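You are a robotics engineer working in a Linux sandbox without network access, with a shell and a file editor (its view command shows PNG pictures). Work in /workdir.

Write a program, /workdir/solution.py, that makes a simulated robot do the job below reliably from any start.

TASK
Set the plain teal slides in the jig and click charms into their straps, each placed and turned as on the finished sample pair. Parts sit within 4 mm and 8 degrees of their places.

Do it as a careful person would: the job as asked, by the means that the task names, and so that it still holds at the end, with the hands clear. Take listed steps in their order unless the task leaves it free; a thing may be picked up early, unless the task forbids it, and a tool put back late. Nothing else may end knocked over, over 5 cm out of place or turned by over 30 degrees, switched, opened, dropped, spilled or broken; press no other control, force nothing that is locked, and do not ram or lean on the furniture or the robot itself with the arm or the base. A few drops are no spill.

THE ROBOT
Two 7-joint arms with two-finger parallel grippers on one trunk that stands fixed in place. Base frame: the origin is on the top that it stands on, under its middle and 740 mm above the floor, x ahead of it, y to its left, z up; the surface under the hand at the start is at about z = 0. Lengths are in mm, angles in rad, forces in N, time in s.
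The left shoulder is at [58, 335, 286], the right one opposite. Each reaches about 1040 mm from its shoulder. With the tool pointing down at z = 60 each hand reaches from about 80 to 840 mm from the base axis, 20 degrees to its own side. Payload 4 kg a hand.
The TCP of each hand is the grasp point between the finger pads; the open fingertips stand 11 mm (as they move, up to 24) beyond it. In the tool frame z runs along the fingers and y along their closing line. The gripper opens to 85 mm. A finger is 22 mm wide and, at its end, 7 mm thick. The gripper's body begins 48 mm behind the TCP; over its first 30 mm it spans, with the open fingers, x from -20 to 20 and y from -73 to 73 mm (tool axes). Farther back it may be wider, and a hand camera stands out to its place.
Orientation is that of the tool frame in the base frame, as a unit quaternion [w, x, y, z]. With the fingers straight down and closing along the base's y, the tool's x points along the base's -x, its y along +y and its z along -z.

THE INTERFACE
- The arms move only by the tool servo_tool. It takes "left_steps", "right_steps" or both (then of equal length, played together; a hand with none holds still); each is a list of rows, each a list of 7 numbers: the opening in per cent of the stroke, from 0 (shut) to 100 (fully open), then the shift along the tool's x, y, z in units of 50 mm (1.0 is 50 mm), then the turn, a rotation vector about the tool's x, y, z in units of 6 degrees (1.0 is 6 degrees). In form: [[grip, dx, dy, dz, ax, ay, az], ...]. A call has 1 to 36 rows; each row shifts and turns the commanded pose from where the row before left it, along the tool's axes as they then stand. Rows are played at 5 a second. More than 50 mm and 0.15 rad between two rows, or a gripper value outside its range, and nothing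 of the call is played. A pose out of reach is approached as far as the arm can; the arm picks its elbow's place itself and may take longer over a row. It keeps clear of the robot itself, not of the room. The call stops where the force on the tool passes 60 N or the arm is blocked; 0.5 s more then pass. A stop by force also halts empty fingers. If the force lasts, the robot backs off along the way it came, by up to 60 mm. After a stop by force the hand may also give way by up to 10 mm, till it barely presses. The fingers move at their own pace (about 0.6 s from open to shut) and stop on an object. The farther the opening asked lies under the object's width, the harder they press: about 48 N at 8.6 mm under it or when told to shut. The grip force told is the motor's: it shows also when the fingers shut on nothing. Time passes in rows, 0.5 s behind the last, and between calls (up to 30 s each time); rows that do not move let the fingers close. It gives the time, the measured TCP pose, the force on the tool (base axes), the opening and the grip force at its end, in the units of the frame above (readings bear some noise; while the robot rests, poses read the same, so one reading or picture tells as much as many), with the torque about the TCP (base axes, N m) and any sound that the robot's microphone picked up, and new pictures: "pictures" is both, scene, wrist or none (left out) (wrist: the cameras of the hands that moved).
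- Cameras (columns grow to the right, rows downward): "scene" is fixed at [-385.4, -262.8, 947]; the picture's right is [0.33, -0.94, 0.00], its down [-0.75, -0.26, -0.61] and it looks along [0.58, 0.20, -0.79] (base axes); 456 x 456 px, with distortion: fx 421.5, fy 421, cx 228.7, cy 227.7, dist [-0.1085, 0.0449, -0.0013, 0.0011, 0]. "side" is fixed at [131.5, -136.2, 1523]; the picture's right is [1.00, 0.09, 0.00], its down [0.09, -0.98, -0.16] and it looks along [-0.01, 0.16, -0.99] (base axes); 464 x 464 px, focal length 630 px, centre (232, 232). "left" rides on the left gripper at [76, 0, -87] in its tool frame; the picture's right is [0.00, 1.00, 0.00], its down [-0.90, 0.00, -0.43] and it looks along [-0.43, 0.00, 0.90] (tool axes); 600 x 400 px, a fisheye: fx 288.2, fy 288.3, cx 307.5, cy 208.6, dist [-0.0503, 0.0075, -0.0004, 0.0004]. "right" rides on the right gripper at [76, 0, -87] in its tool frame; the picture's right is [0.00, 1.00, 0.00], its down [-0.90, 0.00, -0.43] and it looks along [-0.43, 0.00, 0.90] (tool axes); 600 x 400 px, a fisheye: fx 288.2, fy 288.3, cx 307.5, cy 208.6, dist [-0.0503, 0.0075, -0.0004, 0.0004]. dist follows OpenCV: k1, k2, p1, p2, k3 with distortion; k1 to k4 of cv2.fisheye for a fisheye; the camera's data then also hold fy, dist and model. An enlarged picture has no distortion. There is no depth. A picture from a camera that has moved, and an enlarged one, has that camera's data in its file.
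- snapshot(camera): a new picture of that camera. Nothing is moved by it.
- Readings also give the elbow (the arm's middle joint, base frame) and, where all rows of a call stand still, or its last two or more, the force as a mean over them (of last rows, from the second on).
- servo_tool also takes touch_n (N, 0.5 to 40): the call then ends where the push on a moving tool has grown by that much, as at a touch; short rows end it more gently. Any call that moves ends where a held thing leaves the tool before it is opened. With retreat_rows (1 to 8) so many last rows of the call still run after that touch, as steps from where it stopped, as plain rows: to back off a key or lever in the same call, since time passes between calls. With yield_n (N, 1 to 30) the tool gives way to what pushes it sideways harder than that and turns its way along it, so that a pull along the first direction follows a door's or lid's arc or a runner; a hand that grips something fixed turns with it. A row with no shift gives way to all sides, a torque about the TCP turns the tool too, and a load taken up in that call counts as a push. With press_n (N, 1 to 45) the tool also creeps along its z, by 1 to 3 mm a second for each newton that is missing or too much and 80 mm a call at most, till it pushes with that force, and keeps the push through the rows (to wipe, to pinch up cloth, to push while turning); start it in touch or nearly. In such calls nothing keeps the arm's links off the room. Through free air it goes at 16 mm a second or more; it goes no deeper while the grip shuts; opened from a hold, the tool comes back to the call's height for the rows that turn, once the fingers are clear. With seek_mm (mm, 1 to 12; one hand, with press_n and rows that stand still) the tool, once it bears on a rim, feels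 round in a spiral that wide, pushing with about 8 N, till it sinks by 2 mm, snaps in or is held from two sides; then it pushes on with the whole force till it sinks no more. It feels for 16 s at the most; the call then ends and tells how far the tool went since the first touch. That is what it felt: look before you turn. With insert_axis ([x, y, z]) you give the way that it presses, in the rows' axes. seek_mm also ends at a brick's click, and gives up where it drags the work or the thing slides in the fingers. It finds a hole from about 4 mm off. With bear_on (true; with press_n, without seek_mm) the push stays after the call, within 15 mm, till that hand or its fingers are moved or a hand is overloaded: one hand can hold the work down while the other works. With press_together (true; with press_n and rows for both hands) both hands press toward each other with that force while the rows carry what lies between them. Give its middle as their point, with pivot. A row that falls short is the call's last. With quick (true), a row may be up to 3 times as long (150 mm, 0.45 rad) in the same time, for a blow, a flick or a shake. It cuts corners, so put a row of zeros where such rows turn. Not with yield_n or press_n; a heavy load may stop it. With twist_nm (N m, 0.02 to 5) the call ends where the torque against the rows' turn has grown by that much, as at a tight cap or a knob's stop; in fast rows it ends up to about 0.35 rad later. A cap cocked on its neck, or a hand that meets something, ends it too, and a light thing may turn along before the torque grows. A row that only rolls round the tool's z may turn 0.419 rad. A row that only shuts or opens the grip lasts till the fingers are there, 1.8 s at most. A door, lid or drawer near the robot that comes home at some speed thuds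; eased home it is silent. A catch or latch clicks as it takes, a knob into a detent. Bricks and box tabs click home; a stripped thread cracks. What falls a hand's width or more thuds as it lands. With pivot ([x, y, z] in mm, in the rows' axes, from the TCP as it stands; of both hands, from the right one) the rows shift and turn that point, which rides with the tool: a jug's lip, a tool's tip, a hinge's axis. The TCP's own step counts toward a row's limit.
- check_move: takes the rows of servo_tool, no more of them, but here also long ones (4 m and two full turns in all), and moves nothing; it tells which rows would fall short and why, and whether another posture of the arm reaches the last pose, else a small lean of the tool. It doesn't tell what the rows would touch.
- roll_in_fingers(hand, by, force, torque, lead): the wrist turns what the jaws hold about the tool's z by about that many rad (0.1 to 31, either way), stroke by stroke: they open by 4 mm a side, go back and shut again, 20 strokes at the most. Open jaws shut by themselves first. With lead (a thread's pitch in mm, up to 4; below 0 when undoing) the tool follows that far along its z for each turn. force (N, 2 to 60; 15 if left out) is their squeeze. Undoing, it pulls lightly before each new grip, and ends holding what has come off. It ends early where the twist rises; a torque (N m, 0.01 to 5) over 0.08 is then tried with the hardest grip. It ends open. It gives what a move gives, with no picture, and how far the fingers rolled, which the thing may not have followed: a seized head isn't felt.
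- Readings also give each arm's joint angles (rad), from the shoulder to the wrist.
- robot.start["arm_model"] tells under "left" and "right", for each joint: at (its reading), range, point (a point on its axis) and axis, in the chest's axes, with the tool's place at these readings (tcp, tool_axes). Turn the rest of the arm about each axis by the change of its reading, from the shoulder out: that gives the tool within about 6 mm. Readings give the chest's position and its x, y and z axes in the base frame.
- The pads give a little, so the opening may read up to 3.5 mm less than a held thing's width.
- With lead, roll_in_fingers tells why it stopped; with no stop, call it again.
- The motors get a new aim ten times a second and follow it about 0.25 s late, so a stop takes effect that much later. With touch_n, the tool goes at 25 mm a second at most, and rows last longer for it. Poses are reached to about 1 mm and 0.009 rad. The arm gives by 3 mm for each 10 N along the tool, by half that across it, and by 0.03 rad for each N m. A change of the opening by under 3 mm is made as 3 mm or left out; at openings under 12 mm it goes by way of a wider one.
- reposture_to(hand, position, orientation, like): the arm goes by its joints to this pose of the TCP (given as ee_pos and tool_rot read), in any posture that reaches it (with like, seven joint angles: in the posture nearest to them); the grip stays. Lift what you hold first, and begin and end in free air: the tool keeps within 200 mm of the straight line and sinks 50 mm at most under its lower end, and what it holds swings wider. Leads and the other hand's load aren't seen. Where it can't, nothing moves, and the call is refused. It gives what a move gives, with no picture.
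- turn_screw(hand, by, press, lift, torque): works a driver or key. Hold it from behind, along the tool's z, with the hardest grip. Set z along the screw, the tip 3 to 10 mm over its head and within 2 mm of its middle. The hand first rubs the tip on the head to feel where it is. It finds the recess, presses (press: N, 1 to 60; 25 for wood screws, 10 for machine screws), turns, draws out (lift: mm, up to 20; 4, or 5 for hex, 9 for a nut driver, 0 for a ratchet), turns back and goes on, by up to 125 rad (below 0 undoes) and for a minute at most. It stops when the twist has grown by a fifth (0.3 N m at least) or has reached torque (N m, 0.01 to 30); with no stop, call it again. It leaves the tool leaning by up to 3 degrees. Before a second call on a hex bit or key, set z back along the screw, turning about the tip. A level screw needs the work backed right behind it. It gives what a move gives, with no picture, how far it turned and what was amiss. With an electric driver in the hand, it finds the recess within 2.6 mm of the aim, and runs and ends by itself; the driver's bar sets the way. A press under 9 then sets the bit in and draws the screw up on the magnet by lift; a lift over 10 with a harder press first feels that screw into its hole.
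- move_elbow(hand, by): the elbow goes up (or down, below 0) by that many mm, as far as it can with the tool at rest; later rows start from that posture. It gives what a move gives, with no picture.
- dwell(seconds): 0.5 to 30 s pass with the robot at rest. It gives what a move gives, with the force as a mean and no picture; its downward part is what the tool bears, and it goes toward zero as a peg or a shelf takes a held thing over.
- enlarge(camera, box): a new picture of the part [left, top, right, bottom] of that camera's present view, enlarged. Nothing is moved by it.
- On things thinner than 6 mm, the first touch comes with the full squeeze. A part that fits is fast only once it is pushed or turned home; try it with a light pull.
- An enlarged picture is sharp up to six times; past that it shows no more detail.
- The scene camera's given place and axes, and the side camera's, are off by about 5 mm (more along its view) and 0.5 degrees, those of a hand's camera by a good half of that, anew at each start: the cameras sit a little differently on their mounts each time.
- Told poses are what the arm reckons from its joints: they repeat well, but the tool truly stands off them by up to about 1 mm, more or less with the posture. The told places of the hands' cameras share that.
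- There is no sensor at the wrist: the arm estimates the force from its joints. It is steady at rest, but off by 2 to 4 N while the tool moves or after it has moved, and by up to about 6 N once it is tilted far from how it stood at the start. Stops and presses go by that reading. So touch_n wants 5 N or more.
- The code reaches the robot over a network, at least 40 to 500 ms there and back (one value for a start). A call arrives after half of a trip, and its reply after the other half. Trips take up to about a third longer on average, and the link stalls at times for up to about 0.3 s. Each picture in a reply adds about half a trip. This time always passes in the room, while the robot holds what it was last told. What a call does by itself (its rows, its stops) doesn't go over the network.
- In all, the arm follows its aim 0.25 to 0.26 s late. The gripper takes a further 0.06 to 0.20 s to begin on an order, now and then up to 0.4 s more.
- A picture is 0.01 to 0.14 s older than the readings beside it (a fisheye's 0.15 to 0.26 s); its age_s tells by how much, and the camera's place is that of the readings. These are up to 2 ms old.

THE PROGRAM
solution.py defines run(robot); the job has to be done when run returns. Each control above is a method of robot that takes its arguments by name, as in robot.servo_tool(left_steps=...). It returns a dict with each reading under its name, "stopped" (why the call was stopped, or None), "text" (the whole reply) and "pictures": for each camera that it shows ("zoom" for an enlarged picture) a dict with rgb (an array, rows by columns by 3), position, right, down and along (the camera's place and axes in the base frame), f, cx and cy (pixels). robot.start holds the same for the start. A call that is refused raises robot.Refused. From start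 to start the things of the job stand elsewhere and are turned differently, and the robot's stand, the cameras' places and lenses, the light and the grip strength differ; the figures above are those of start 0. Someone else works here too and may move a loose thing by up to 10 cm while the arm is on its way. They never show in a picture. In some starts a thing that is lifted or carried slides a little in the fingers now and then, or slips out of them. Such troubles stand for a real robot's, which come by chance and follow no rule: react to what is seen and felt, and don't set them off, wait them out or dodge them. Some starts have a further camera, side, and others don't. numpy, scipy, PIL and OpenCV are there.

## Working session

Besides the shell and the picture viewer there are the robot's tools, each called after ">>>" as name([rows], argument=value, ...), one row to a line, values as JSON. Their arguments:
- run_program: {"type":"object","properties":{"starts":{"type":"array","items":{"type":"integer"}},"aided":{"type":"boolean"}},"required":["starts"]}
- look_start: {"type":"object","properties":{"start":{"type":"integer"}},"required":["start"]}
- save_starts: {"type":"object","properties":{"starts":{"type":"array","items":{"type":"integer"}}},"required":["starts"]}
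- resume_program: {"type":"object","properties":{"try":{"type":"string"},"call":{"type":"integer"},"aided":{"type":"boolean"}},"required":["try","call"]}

Start 0 reads:
clock: 0.0
left_ee_pos: [423.9, 178.1, 311.7]
left_tool_rot: [0.0, 0.0, 1.0, 0.0]
left_force: [0.0, 0.0, 0.0]
left_ft_torque: [0.0, 0.0, 0.0]
left_finger_gap: 85.0
left_gripper_force: 0.1
left_joint angles: [-0.293, 0.344, -0.944, 1.578, 0.283, 1.367, 2.459]
left_elbow: [188.9, 377.0, 684.0]
right_ee_pos: [498.0, -313.2, 304.6]
right_tool_rot: [0.001, 0.001, 1.0, 0.001]
right_force: [0.0, 0.0, 0.0]
right_ft_torque: [0.0, 0.0, 0.0]
right_finger_gap: 85.0
right_gripper_force: 0.0
right_joint angles: [-0.665, 0.567, -1.185, 1.456, 0.524, 1.464, 2.621]
right_elbow: [227.9, -474.0, 643.8]
chest position: [0.2, 0.1, 285.8]
chest axes: [[1.0, 0.0, 0.0], [0.0, 1.0, 0.0], [0.0, 0.0, 1.0]]
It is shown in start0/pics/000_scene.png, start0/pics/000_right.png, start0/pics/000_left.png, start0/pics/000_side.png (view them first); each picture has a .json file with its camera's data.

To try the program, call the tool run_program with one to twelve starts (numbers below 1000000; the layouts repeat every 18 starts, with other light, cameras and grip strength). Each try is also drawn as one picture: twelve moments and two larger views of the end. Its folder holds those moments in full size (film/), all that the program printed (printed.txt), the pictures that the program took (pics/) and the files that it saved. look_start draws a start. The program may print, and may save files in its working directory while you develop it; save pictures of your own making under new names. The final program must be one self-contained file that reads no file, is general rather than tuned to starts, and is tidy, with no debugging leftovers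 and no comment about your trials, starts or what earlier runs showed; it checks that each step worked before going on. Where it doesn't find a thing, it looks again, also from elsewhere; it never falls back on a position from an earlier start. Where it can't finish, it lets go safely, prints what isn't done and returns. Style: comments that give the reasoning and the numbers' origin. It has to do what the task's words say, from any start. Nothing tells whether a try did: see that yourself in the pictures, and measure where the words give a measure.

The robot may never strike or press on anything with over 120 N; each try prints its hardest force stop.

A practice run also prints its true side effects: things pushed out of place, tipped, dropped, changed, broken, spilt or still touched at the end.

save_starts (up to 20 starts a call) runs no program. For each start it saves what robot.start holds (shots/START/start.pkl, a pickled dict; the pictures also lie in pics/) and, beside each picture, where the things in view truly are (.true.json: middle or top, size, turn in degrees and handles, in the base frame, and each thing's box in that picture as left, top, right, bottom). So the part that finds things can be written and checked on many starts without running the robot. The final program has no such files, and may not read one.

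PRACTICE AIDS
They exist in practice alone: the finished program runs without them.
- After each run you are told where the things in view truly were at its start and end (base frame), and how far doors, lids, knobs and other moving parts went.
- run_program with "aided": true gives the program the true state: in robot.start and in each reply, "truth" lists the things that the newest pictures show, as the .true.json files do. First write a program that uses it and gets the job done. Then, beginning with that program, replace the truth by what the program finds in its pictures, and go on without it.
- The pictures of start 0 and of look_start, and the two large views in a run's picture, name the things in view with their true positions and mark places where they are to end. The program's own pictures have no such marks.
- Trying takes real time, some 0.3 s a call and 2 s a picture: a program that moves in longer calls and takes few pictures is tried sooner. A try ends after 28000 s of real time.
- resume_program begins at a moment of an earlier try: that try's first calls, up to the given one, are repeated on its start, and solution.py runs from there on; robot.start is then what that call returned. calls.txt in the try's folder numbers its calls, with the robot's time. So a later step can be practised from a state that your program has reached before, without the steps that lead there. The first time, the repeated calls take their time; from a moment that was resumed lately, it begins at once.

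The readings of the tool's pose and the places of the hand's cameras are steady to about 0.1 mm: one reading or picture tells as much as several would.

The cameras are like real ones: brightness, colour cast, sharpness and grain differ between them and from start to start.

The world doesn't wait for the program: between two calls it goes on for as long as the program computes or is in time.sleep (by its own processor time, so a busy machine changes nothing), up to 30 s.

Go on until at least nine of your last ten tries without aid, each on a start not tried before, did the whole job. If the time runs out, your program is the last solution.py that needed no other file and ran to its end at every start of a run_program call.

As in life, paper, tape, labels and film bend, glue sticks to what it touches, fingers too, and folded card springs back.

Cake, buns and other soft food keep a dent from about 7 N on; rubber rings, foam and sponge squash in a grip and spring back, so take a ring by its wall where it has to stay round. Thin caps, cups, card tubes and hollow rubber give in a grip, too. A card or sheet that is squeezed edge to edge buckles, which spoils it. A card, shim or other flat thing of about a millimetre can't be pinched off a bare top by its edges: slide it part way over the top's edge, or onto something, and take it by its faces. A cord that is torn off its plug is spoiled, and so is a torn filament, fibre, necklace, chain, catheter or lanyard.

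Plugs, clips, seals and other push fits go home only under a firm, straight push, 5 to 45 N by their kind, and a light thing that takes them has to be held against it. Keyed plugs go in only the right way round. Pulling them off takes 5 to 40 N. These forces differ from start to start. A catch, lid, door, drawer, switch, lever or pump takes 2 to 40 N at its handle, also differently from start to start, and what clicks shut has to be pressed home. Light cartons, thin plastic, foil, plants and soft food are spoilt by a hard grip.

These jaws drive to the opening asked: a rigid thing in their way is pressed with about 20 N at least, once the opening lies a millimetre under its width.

```bash
cd /workdir; ls -laR . | head -50; for f in start0/pics/*.json; do echo $f; cat $f; echo; done; nproc; free -g; python3 -c "import cv2, scipy, numpy; print(cv2.__version__, scipy.__version__, numpy.__version__)"; pip list 2>/dev/null
```

```text
.:
total 16
drwxr-xr-x  4 agent agent 4096 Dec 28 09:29 .
drwxr-xr-x 22 root  root  4096 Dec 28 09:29 ..
drwxr-xr-x  2 agent agent 4096 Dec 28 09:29 pics
drwxr-xr-x  3 agent agent 4096 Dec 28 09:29 start0

./pics:
total 8
drwxr-xr-x 2 agent agent 4096 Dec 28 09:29 .
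drwxr-xr-x 4 agent agent 4096 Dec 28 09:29 ..

./start0:
total 12
drwxr-xr-x 3 agent agent 4096 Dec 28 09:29 .
drwxr-xr-x 4 agent agent 4096 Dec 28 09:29 ..
drwxr-xr-x 2 agent agent 4096 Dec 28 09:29 pics

./start0/pics:
total 1272
drwxr-xr-x 2 agent agent   4096 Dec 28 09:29 .
drwxr-xr-x 3 agent agent   4096 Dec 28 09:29 ..
-rw-r--r-- 1 agent agent    271 Jan  1  1970 000_left.json
-rw-r--r-- 1 agent agent 315344 Jan  1  1970 000_left.png
-rw-r--r-- 1 agent agent    271 Jan  1  1970 000_right.json
-rw-r--r-- 1 agent agent 344494 Jan  1  1970 000_right.png
-rw-r--r-- 1 agent agent    275 Jan  1  1970 000_scene.json
-rw-r--r-- 1 agent agent 275755 Jan  1  1970 000_scene.png
-rw-r--r-- 1 agent agent    195 Jan  1  1970 000_side.json
-rw-r--r-- 1 agent agent 333635 Jan  1  1970 000_side.png
start0/pics/000_left.json
{"position": [347.8, 177.9, 398.0], "right": [-0.0001, 1.0, -0.0014], "down": [0.9031, 0.0007, 0.4294], "along": [0.4294, -0.0011, -0.9031], "f": 288.2, "cx": 307.5, "cy": 208.6, "fy": 288.3, "dist": [-0.0503, 0.0075, -0.0004, 0.0004], "model": "fisheye", "age_s": 0.244}
start0/pics/000_right.json
{"position": [421.6, -313.1, 390.6], "right": [0.0014, 1.0, 0.0005], "down": [0.9021, -0.0014, 0.4315], "along": [0.4315, -0.0002, -0.9021], "f": 288.2, "cx": 307.5, "cy": 208.6, "fy": 288.3, "dist": [-0.0503, 0.0075, -0.0004, 0.0004], "model": "fisheye", "age_s": 0.201}
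start0/pics/000_scene.json
{"position": [-385.4, -262.8, 947.0], "right": [0.3282, -0.9446, 0.0], "down": [-0.7472, -0.2596, -0.6118], "along": [0.5779, 0.2008, -0.791], "f": 421.5, "cx": 228.7, "cy": 227.7, "fy": 421.0, "dist": [-0.1085, 0.0449, -0.0013, 0.0011, 0], "model": "radial", "age_s": 0.138}
start0/pics/000_side.json
{"position": [131.5, -136.2, 1523.0], "right": [0.9957, 0.0927, 0.0], "down": [0.0915, -0.9828, -0.1605], "along": [-0.0149, 0.1598, -0.987], "f": 630.2, "cx": 232.0, "cy": 232.0, "age_s": 0.129}
2
               total        used        free      shared  buff/cache   available
Mem:               3           0           3           0           0           3
Swap:              0           0           0
4.12.0 1.16.1 2.3.5
```

View /workdir/start0/pics/000_scene.png

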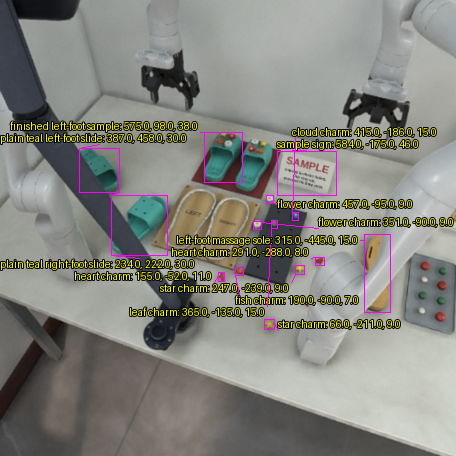

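View /workdir/start0/pics/000_right.png

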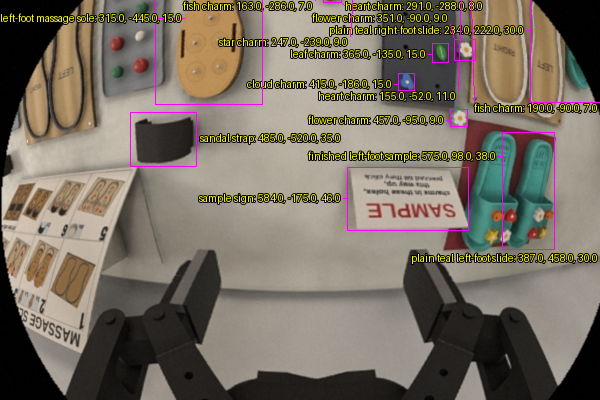

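View /workdir/start0/pics/000_left.png

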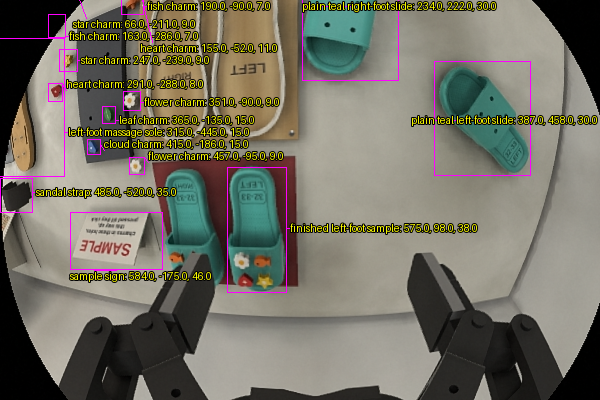

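View /workdir/start0/pics/000_side.png

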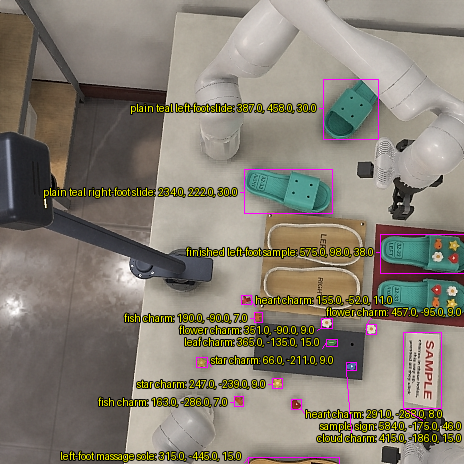

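>>> save_starts(starts=[0,1,2,3,4,5,6,7,8,9,10,11,12,13,14,15,16,17])

```text
shots/0: start.pkl, pics/000_scene.true.json, pics/000_right.true.json, pics/000_left.true.json, pics/000_side.true.json
shots/1: start.pkl, pics/000_scene.true.json, pics/000_right.true.json, pics/000_left.true.json, pics/000_side.true.json
shots/2: start.pkl, pics/000_scene.true.json, pics/000_right.true.json, pics/000_left.true.json, pics/000_side.true.json
shots/3: start.pkl, pics/000_scene.true.json, pics/000_right.true.json, pics/000_left.true.json, pics/000_side.true.json
shots/4: start.pkl, pics/000_scene.true.json, pics/000_right.true.json, pics/000_left.true.json, pics/000_side.true.json
shots/5: start.pkl, pics/000_scene.true.json, pics/000_right.true.json, pics/000_left.true.json, pics/000_side.true.json
shots/6: start.pkl, pics/000_scene.true.json, pics/000_right.true.json, pics/000_left.true.json, pics/000_side.true.json
shots/7: start.pkl, pics/000_scene.true.json, pics/000_right.true.json, pics/000_left.true.json, pics/000_side.true.json
shots/8: start.pkl, pics/000_scene.true.json, pics/000_right.true.json, pics/000_left.true.json, pics/000_side.true.json
shots/9: start.pkl, pics/000_scene.true.json, pics/000_right.true.json, pics/000_left.true.json, pics/000_side.true.json
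shots/10: start.pkl, pics/000_scene.true.json, pics/000_right.true.json, pics/000_left.true.json, pics/000_side.true.json
shots/11: start.pkl, pics/000_scene.true.json, pics/000_right.true.json, pics/000_left.true.json, pics/000_side.true.json
shots/12: start.pkl, pics/000_scene.true.json, pics/000_right.true.json, pics/000_left.true.json, pics/000_side.true.json
shots/13: start.pkl, pics/000_scene.true.json, pics/000_right.true.json, pics/000_left.true.json, pics/000_side.true.json
shots/14: start.pkl, pics/000_scene.true.json, pics/000_right.true.json, pics/000_left.true.json, pics/000_side.true.json
shots/15: start.pkl, pics/000_scene.true.json, pics/000_right.true.json, pics/000_left.true.json, pics/000_side.true.json
shots/16: start.pkl, pics/000_scene.true.json, pics/000_right.true.json, pics/000_left.true.json, pics/000_side.true.json
shots/17: start.pkl, pics/000_scene.true.json, pics/000_right.true.json, pics/000_left.true.json, pics/000_side.true.json
```

>>> look_start(start=1)

```text
clock: 0.0
left_ee_pos: [509.1, 554.2, 238.2]
left_tool_rot: [0.0, 0.0, 1.0, 0.0]
left_force: [0.0, 0.0, 0.0]
left_ft_torque: [0.0, 0.0, 0.0]
left_finger_gap: 85.0
left_gripper_force: 0.0
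left_joint angles: [-0.136, 0.541, 0.543, 1.417, -0.283, 1.262, -2.44]
left_elbow: [277.1, 366.0, 645.1]
right_ee_pos: [375.3, 21.7, 256.8]
right_tool_rot: [-0.001, 0.001, 1.0, 0.001]
right_force: [0.0, 0.0, 0.0]
right_ft_torque: [0.0, 0.0, 0.0]
right_finger_gap: 85.0
right_gripper_force: 0.0
right_joint angles: [0.826, 0.429, -0.014, 1.473, 0.003, 1.239, 2.3]
right_elbow: [183.1, -205.0, 668.1]
chest position: [-0.1, -0.0, 285.6]
chest axes: [[1.0, -0.0002, 0.0], [0.0002, 1.0, 0.0], [0.0, 0.0, 1.0]]
pictures: runs/002_start1/pics/000_scene.png, runs/002_start1/pics/000_right.png, runs/002_start1/pics/000_left.png, runs/002_start1/pics/000_side.png
```

```bash
cd /workdir; ls shots/0 shots/0/pics; cat shots/0/pics/000_scene.true.json; echo; cat shots/0/pics/000_side.true.json; python3 -c "
import pickle
d=pickle.load(open('shots/0/start.pkl','rb'))
for k,v in d.items():
    if k=='pictures':
        for c,p in v.items(): print(c,{a:(b.shape if hasattr(b,'shape') else b) for a,b in p.items()})
    else: print(k,v)
"
```

```text
shots/0:
pics
start.pkl

shots/0/pics:
000_left.json
000_left.png
000_left.true.json
000_right.json
000_right.png
000_right.true.json
000_scene.json
000_scene.png
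000_scene.true.json
000_side.json
000_side.png
000_side.true.json
{"time_s": 0.0, "things": [{"name": "plain teal left-foot slide", "centre": [387.0, 458.0, 30.0], "size": [85.0, 214.0, 60.0], "yaw": 146.0, "tilt": 0, "foot_top_z": [0.0, 60.0], "box": [79, 148, 119, 192]}, {"name": "plain teal right-foot slide", "centre": [234.0, 222.0, 30.0], "size": [85.0, 214.0, 60.0], "yaw": -100.0, "tilt": 0, "foot_top_z": [0.0, 60.0], "box": [111, 195, 167, 255]}, {"name": "star charm", "centre": [66.0, -211.0, 9.0], "size": [24.0, 22.0, 17.0], "yaw": -134.0, "tilt": 0, "foot_top_z": [0.0, 17.0], "box": [264, 319, 274, 329]}, {"name": "heart charm", "centre": [291.0, -288.0, 8.0], "size": [23.0, 21.0, 17.0], "yaw": -41.0, "tilt": 45, "foot_top_z": [-6.0, 21.0], "box": [315, 257, 324, 265]}, {"name": "fish charm", "centre": [163.0, -286.0, 7.0], "size": [23.0, 14.0, 17.0], "yaw": -37.0, "tilt": 90, "foot_top_z": [0.0, 14.0]}, {"name": "flower charm", "centre": [457.0, -95.0, 9.0], "size": [21.0, 23.0, 17.0], "yaw": 46.0, "tilt": 0, "foot_top_z": [0.0, 17.0], "box": [266, 195, 273, 203]}, {"name": "flower charm", "centre": [351.0, -90.0, 9.0], "size": [21.0, 23.0, 17.0], "yaw": -42.0, "tilt": 0, "foot_top_z": [0.0, 17.0], "box": [253, 221, 261, 229]}, {"name": "star charm", "centre": [247.0, -239.0, 9.0], "size": [24.0, 22.0, 17.0], "yaw": -37.0, "tilt": 0, "foot_top_z": [0.0, 17.0], "box": [295, 265, 304, 274]}, {"name": "heart charm", "centre": [155.0, -52.0, 11.0], "size": [23.0, 21.0, 17.0], "yaw": -153.0, "tilt": 90, "foot_top_z": [0.0, 21.0], "box": [218, 272, 224, 281]}, {"name": "fish charm", "centre": [190.0, -90.0, 7.0], "size": [23.0, 14.0, 17.0], "yaw": -72.0, "tilt": 90, "foot_top_z": [-1.0, 15.0], "box": [235, 267, 243, 275]}, {"name": "sample sign", "centre": [584.0, -175.0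, 46.0], "size": [160.0, 83.0, 92.0], "yaw": -90.0, "tilt": 0, "foot_top_z": [0.0, 92.0], "box": [277, 151, 336, 195]}, {"name": "cloud charm", "centre": [415.0, -186.0, 15.0], "size": [23.0, 15.0, 17.0], "yaw": -150.0, "tilt": 0, "foot_top_z": [6.0, 23.0], "box": [292, 212, 298, 220]}, {"name": "sandal strap", "centre": [485.0, -520.0, 35.0], "size": [79.0, 52.0, 69.0], "yaw": -95.0, "tilt": 0, "foot_top_z": [0.0, 69.0]}, {"name": "finished left-foot sample", "centre": [575.0, 98.0, 38.0], "size": [85.0, 214.0, 69.0], "yaw": -90.0, "tilt": 0, "foot_top_z": [3.0, 72.0], "box": [204, 132, 242, 182]}, {"name": "leaf charm", "centre": [365.0, -135.0, 15.0], "size": [14.0, 23.0, 17.0], "yaw": -75.0, "tilt": 0, "foot_top_z": [6.0, 23.0], "box": [271, 220, 277, 228]}, {"name": "left-foot massage sole", "centre": [315.0, -445.0, 15.0], "size": [92.0, 243.0, 29.0], "yaw": -92.0, "tilt": 0, "foot_top_z": [0.0, 29.0], "box": [364, 234, 390, 312]}]}
{"time_s": 0.0, "things": [{"name": "plain teal left-foot slide", "centre": [387.0, 458.0, 30.0], "size": [85.0, 214.0, 60.0], "yaw": 146.0, "tilt": 0, "foot_top_z": [0.0, 60.0], "box": [323, 79, 378, 139]}, {"name": "plain teal right-foot slide", "centre": [234.0, 222.0, 30.0], "size": [85.0, 214.0, 60.0], "yaw": -100.0, "tilt": 0, "foot_top_z": [0.0, 60.0], "box": [244, 169, 332, 213]}, {"name": "star charm", "centre": [66.0, -211.0, 9.0], "size": [24.0, 22.0, 17.0], "yaw": -134.0, "tilt": 0, "foot_top_z": [0.0, 17.0], "box": [196, 357, 207, 367]}, {"name": "heart charm", "centre": [291.0, -288.0, 8.0], "size": [23.0, 21.0, 17.0], "yaw": -41.0, "tilt": 45, "foot_top_z": [-6.0, 21.0], "box": [291, 399, 301, 409]}, {"name": "fish charm", "centre": [163.0, -286.0, 7.0], "size": [23.0, 14.0, 17.0], "yaw": -37.0, "tilt": 90, "foot_top_z":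 [0.0, 14.0], "box": [234, 396, 243, 406]}, {"name": "flower charm", "centre": [457.0, -95.0, 9.0], "size": [21.0, 23.0, 17.0], "yaw": 46.0, "tilt": 0, "foot_top_z": [0.0, 17.0], "box": [366, 324, 376, 334]}, {"name": "flower charm", "centre": [351.0, -90.0, 9.0], "size": [21.0, 23.0, 17.0], "yaw": -42.0, "tilt": 0, "foot_top_z": [0.0, 17.0], "box": [321, 318, 332, 328]}, {"name": "star charm", "centre": [247.0, -239.0, 9.0], "size": [24.0, 22.0, 17.0], "yaw": -37.0, "tilt": 0, "foot_top_z": [0.0, 17.0], "box": [272, 378, 282, 388]}, {"name": "heart charm", "centre": [155.0, -52.0, 11.0], "size": [23.0, 21.0, 17.0], "yaw": -153.0, "tilt": 90, "foot_top_z": [0.0, 21.0], "box": [241, 295, 251, 304]}, {"name": "fish charm", "centre": [190.0, -90.0, 7.0], "size": [23.0, 14.0, 17.0], "yaw": -72.0, "tilt": 90, "foot_top_z": [-1.0, 15.0], "box": [254, 312, 262, 322]}, {"name": "sample sign", "centre": [584.0, -175.0, 46.0], "size": [160.0, 83.0, 92.0], "yaw": -90.0, "tilt": 0, "foot_top_z": [0.0, 92.0], "box": [403, 332, 441, 408]}, {"name": "cloud charm", "centre": [415.0, -186.0, 15.0], "size": [23.0, 15.0, 17.0], "yaw": -150.0, "tilt": 0, "foot_top_z": [6.0, 23.0], "box": [346, 362, 356, 370]}, {"name": "sandal strap", "centre": [485.0, -520.0, 35.0], "size": [79.0, 52.0, 69.0], "yaw": -95.0, "tilt": 0, "foot_top_z": [0.0, 69.0]}, {"name": "finished left-foot sample", "centre": [575.0, 98.0, 38.0], "size": [85.0, 214.0, 69.0], "yaw": -90.0, "tilt": 0, "foot_top_z": [3.0, 72.0], "box": [380, 234, 464, 273]}, {"name": "leaf charm", "centre": [365.0, -135.0, 15.0], "size": [14.0, 23.0, 17.0], "yaw": -75.0, "tilt": 0, "foot_top_z": [6.0, 23.0], "box": [326, 339, 337, 346]}, {"name": "left-foot massage sole", "centre": [315.0, -445.0, 15.0], "size": [92.0, 243.0, 29.0], "yaw": -92.0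, "tilt": 0, "foot_top_z": [0.0, 29.0], "box": [248, 457, 339, 464]}]}stopped None
text clock: 0.0
left_ee_pos: [423.9, 178.1, 311.7]
left_tool_rot: [0.0, 0.0, 1.0, 0.0]
left_force: [0.0, 0.0, 0.0]
left_ft_torque: [0.0, 0.0, 0.0]
left_finger_gap: 85.0
left_gripper_force: 0.1
left_joint angles: [-0.293, 0.344, -0.944, 1.578, 0.283, 1.367, 2.459]
left_elbow: [188.9, 377.0, 684.0]
right_ee_pos: [498.0, -313.2, 304.6]
right_tool_rot: [0.001, 0.001, 1.0, 0.001]
right_force: [0.0, 0.0, 0.0]
right_ft_torque: [0.0, 0.0, 0.0]
right_finger_gap: 85.0
right_gripper_force: 0.0
right_joint angles: [-0.665, 0.567, -1.185, 1.456, 0.524, 1.464, 2.621]
right_elbow: [227.9, -474.0, 643.8]
chest position: [0.2, 0.1, 285.8]
chest axes: [[1.0, 0.0, 0.0], [0.0, 1.0, 0.0], [0.0, 0.0, 1.0]]
clock 0.0
left_ee_pos [423.9, 178.1, 311.7]
left_tool_rot [0.0, 0.0, 1.0, 0.0]
left_force [0.0, 0.0, 0.0]
left_ft_torque [0.0, 0.0, 0.0]
left_finger_gap 85.0
left_gripper_force 0.1
left_joint angles [-0.293, 0.344, -0.944, 1.578, 0.283, 1.367, 2.459]
left_elbow [188.9, 377.0, 684.0]
right_ee_pos [498.0, -313.2, 304.6]
right_tool_rot [0.001, 0.001, 1.0, 0.001]
right_force [0.0, 0.0, 0.0]
right_ft_torque [0.0, 0.0, 0.0]
right_finger_gap 85.0
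right_gripper_force 0.0
right_joint angles [-0.665, 0.567, -1.185, 1.456, 0.524, 1.464, 2.621]
right_elbow [227.9, -474.0, 643.8]
chest position [0.2, 0.1, 285.8]
chest axes [[1.0, 0.0, 0.0], [0.0, 1.0, 0.0], [0.0, 0.0, 1.0]]
scene {'position': (3,), 'right': (3,), 'down': (3,), 'along': (3,), 'f': 421.5, 'cx': 228.7, 'cy': 227.7, 'fy': 421.0, 'dist': (5,), 'model': 'radial', 'age_s': 0.138, 'rgb': (456, 456, 3)}
right {'position': (3,), 'right': (3,), 'down': (3,), 'along': (3,), 'f': 288.2, 'cx': 307.5, 'cy': 208.6, 'fy': 288.3, 'dist': (4,), 'model': 'fisheye', 'age_s': 0.201, 'rgb': (400, 600, 3)}
left {'position': (3,), 'right': (3,), 'down': (3,), 'along': (3,), 'f': 288.2, 'cx': 307.5, 'cy': 208.6, 'fy': 288.3, 'dist': (4,), 'model': 'fisheye', 'age_s': 0.244, 'rgb': (400, 600, 3)}
side {'position': (3,), 'right': (3,), 'down': (3,), 'along': (3,), 'f': 630.2, 'cx': 232.0, 'cy': 232.0, 'age_s': 0.129, 'rgb': (464, 464, 3)}
arm_model {'left': {'at': [-0.29374, 0.34418, -0.9451, 1.57708, 0.28257, 1.36642, 2.46004], 'range': [[-3.05433, 3.05433], [-2.19911, 2.19911], [-3.05433, 3.05433], [0.03491, 2.53073], [-3.05433, 3.05433], [-2.04204, 2.04204], [-3.05433, 3.05433]], 'point': [[60.0, 330.0, -128.3], [58.4, 335.1, 0.0], [124.5, 361.8, 198.1], [188.9, 377.4, 397.9], [343.8, 243.8, 357.2], [424.2, 178.3, 335.6], [424.0, 178.2, 168.2]], 'axis': [[0.0, 0.0, -1.0], [-0.2895, 0.9572, 0.0], [0.3229, 0.0977, 0.9414], [0.5608, 0.7815, -0.2734], [0.7604, -0.6168, -0.2035], [0.6299, 0.7767, -0.0004], [-0.0007, 0.0, -1.0]], 'slides': [False, False, False, False, False, False, False], 'tcp': [423.9, 178.2, 26.1], 'tool_axes': [[-1.0, -0.0001, 0.0007], [-0.0001, 1.0, 0.0], [-0.0007, 0.0, -1.0]]}, 'right': {'at': [-0.66427, 0.56776, -1.18525, 1.45595, 0.52395, 1.46398, 2.62218],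 'range': [[-3.05433, 3.05433], [-2.19911, 2.19911], [-3.05433, 3.05433], [0.03491, 2.53073], [-3.05433, 3.05433], [-2.04204, 2.04204], [-3.05433, 3.05433]], 'point': [[60.0, -330.0, -128.3], [56.7, -334.2, 0.0], [141.8, -409.0, 177.4], [228.4, -473.8, 358.0], [406.1, -366.1, 339.4], [497.5, -313.8, 328.3], [497.7, -313.4, 160.9]], 'axis': [[0.0, 0.0, 1.0], [0.6165, 0.7874, 0.0], [-0.4234, 0.3315, -0.8431], [-0.3832, 0.7778, 0.4982], [-0.864, -0.4926, 0.1044], [-0.4952, 0.8688, 0.0007], [-0.0016, -0.0017, 1.0]], 'slides': [False, False, False, False, False, False, False], 'tcp': [497.9, -313.1, 18.8], 'tool_axes': [[-1.0, 0.0014, -0.0016], [0.0014, 1.0, 0.0017], [0.0016, 0.0017, -1.0]]}}
```

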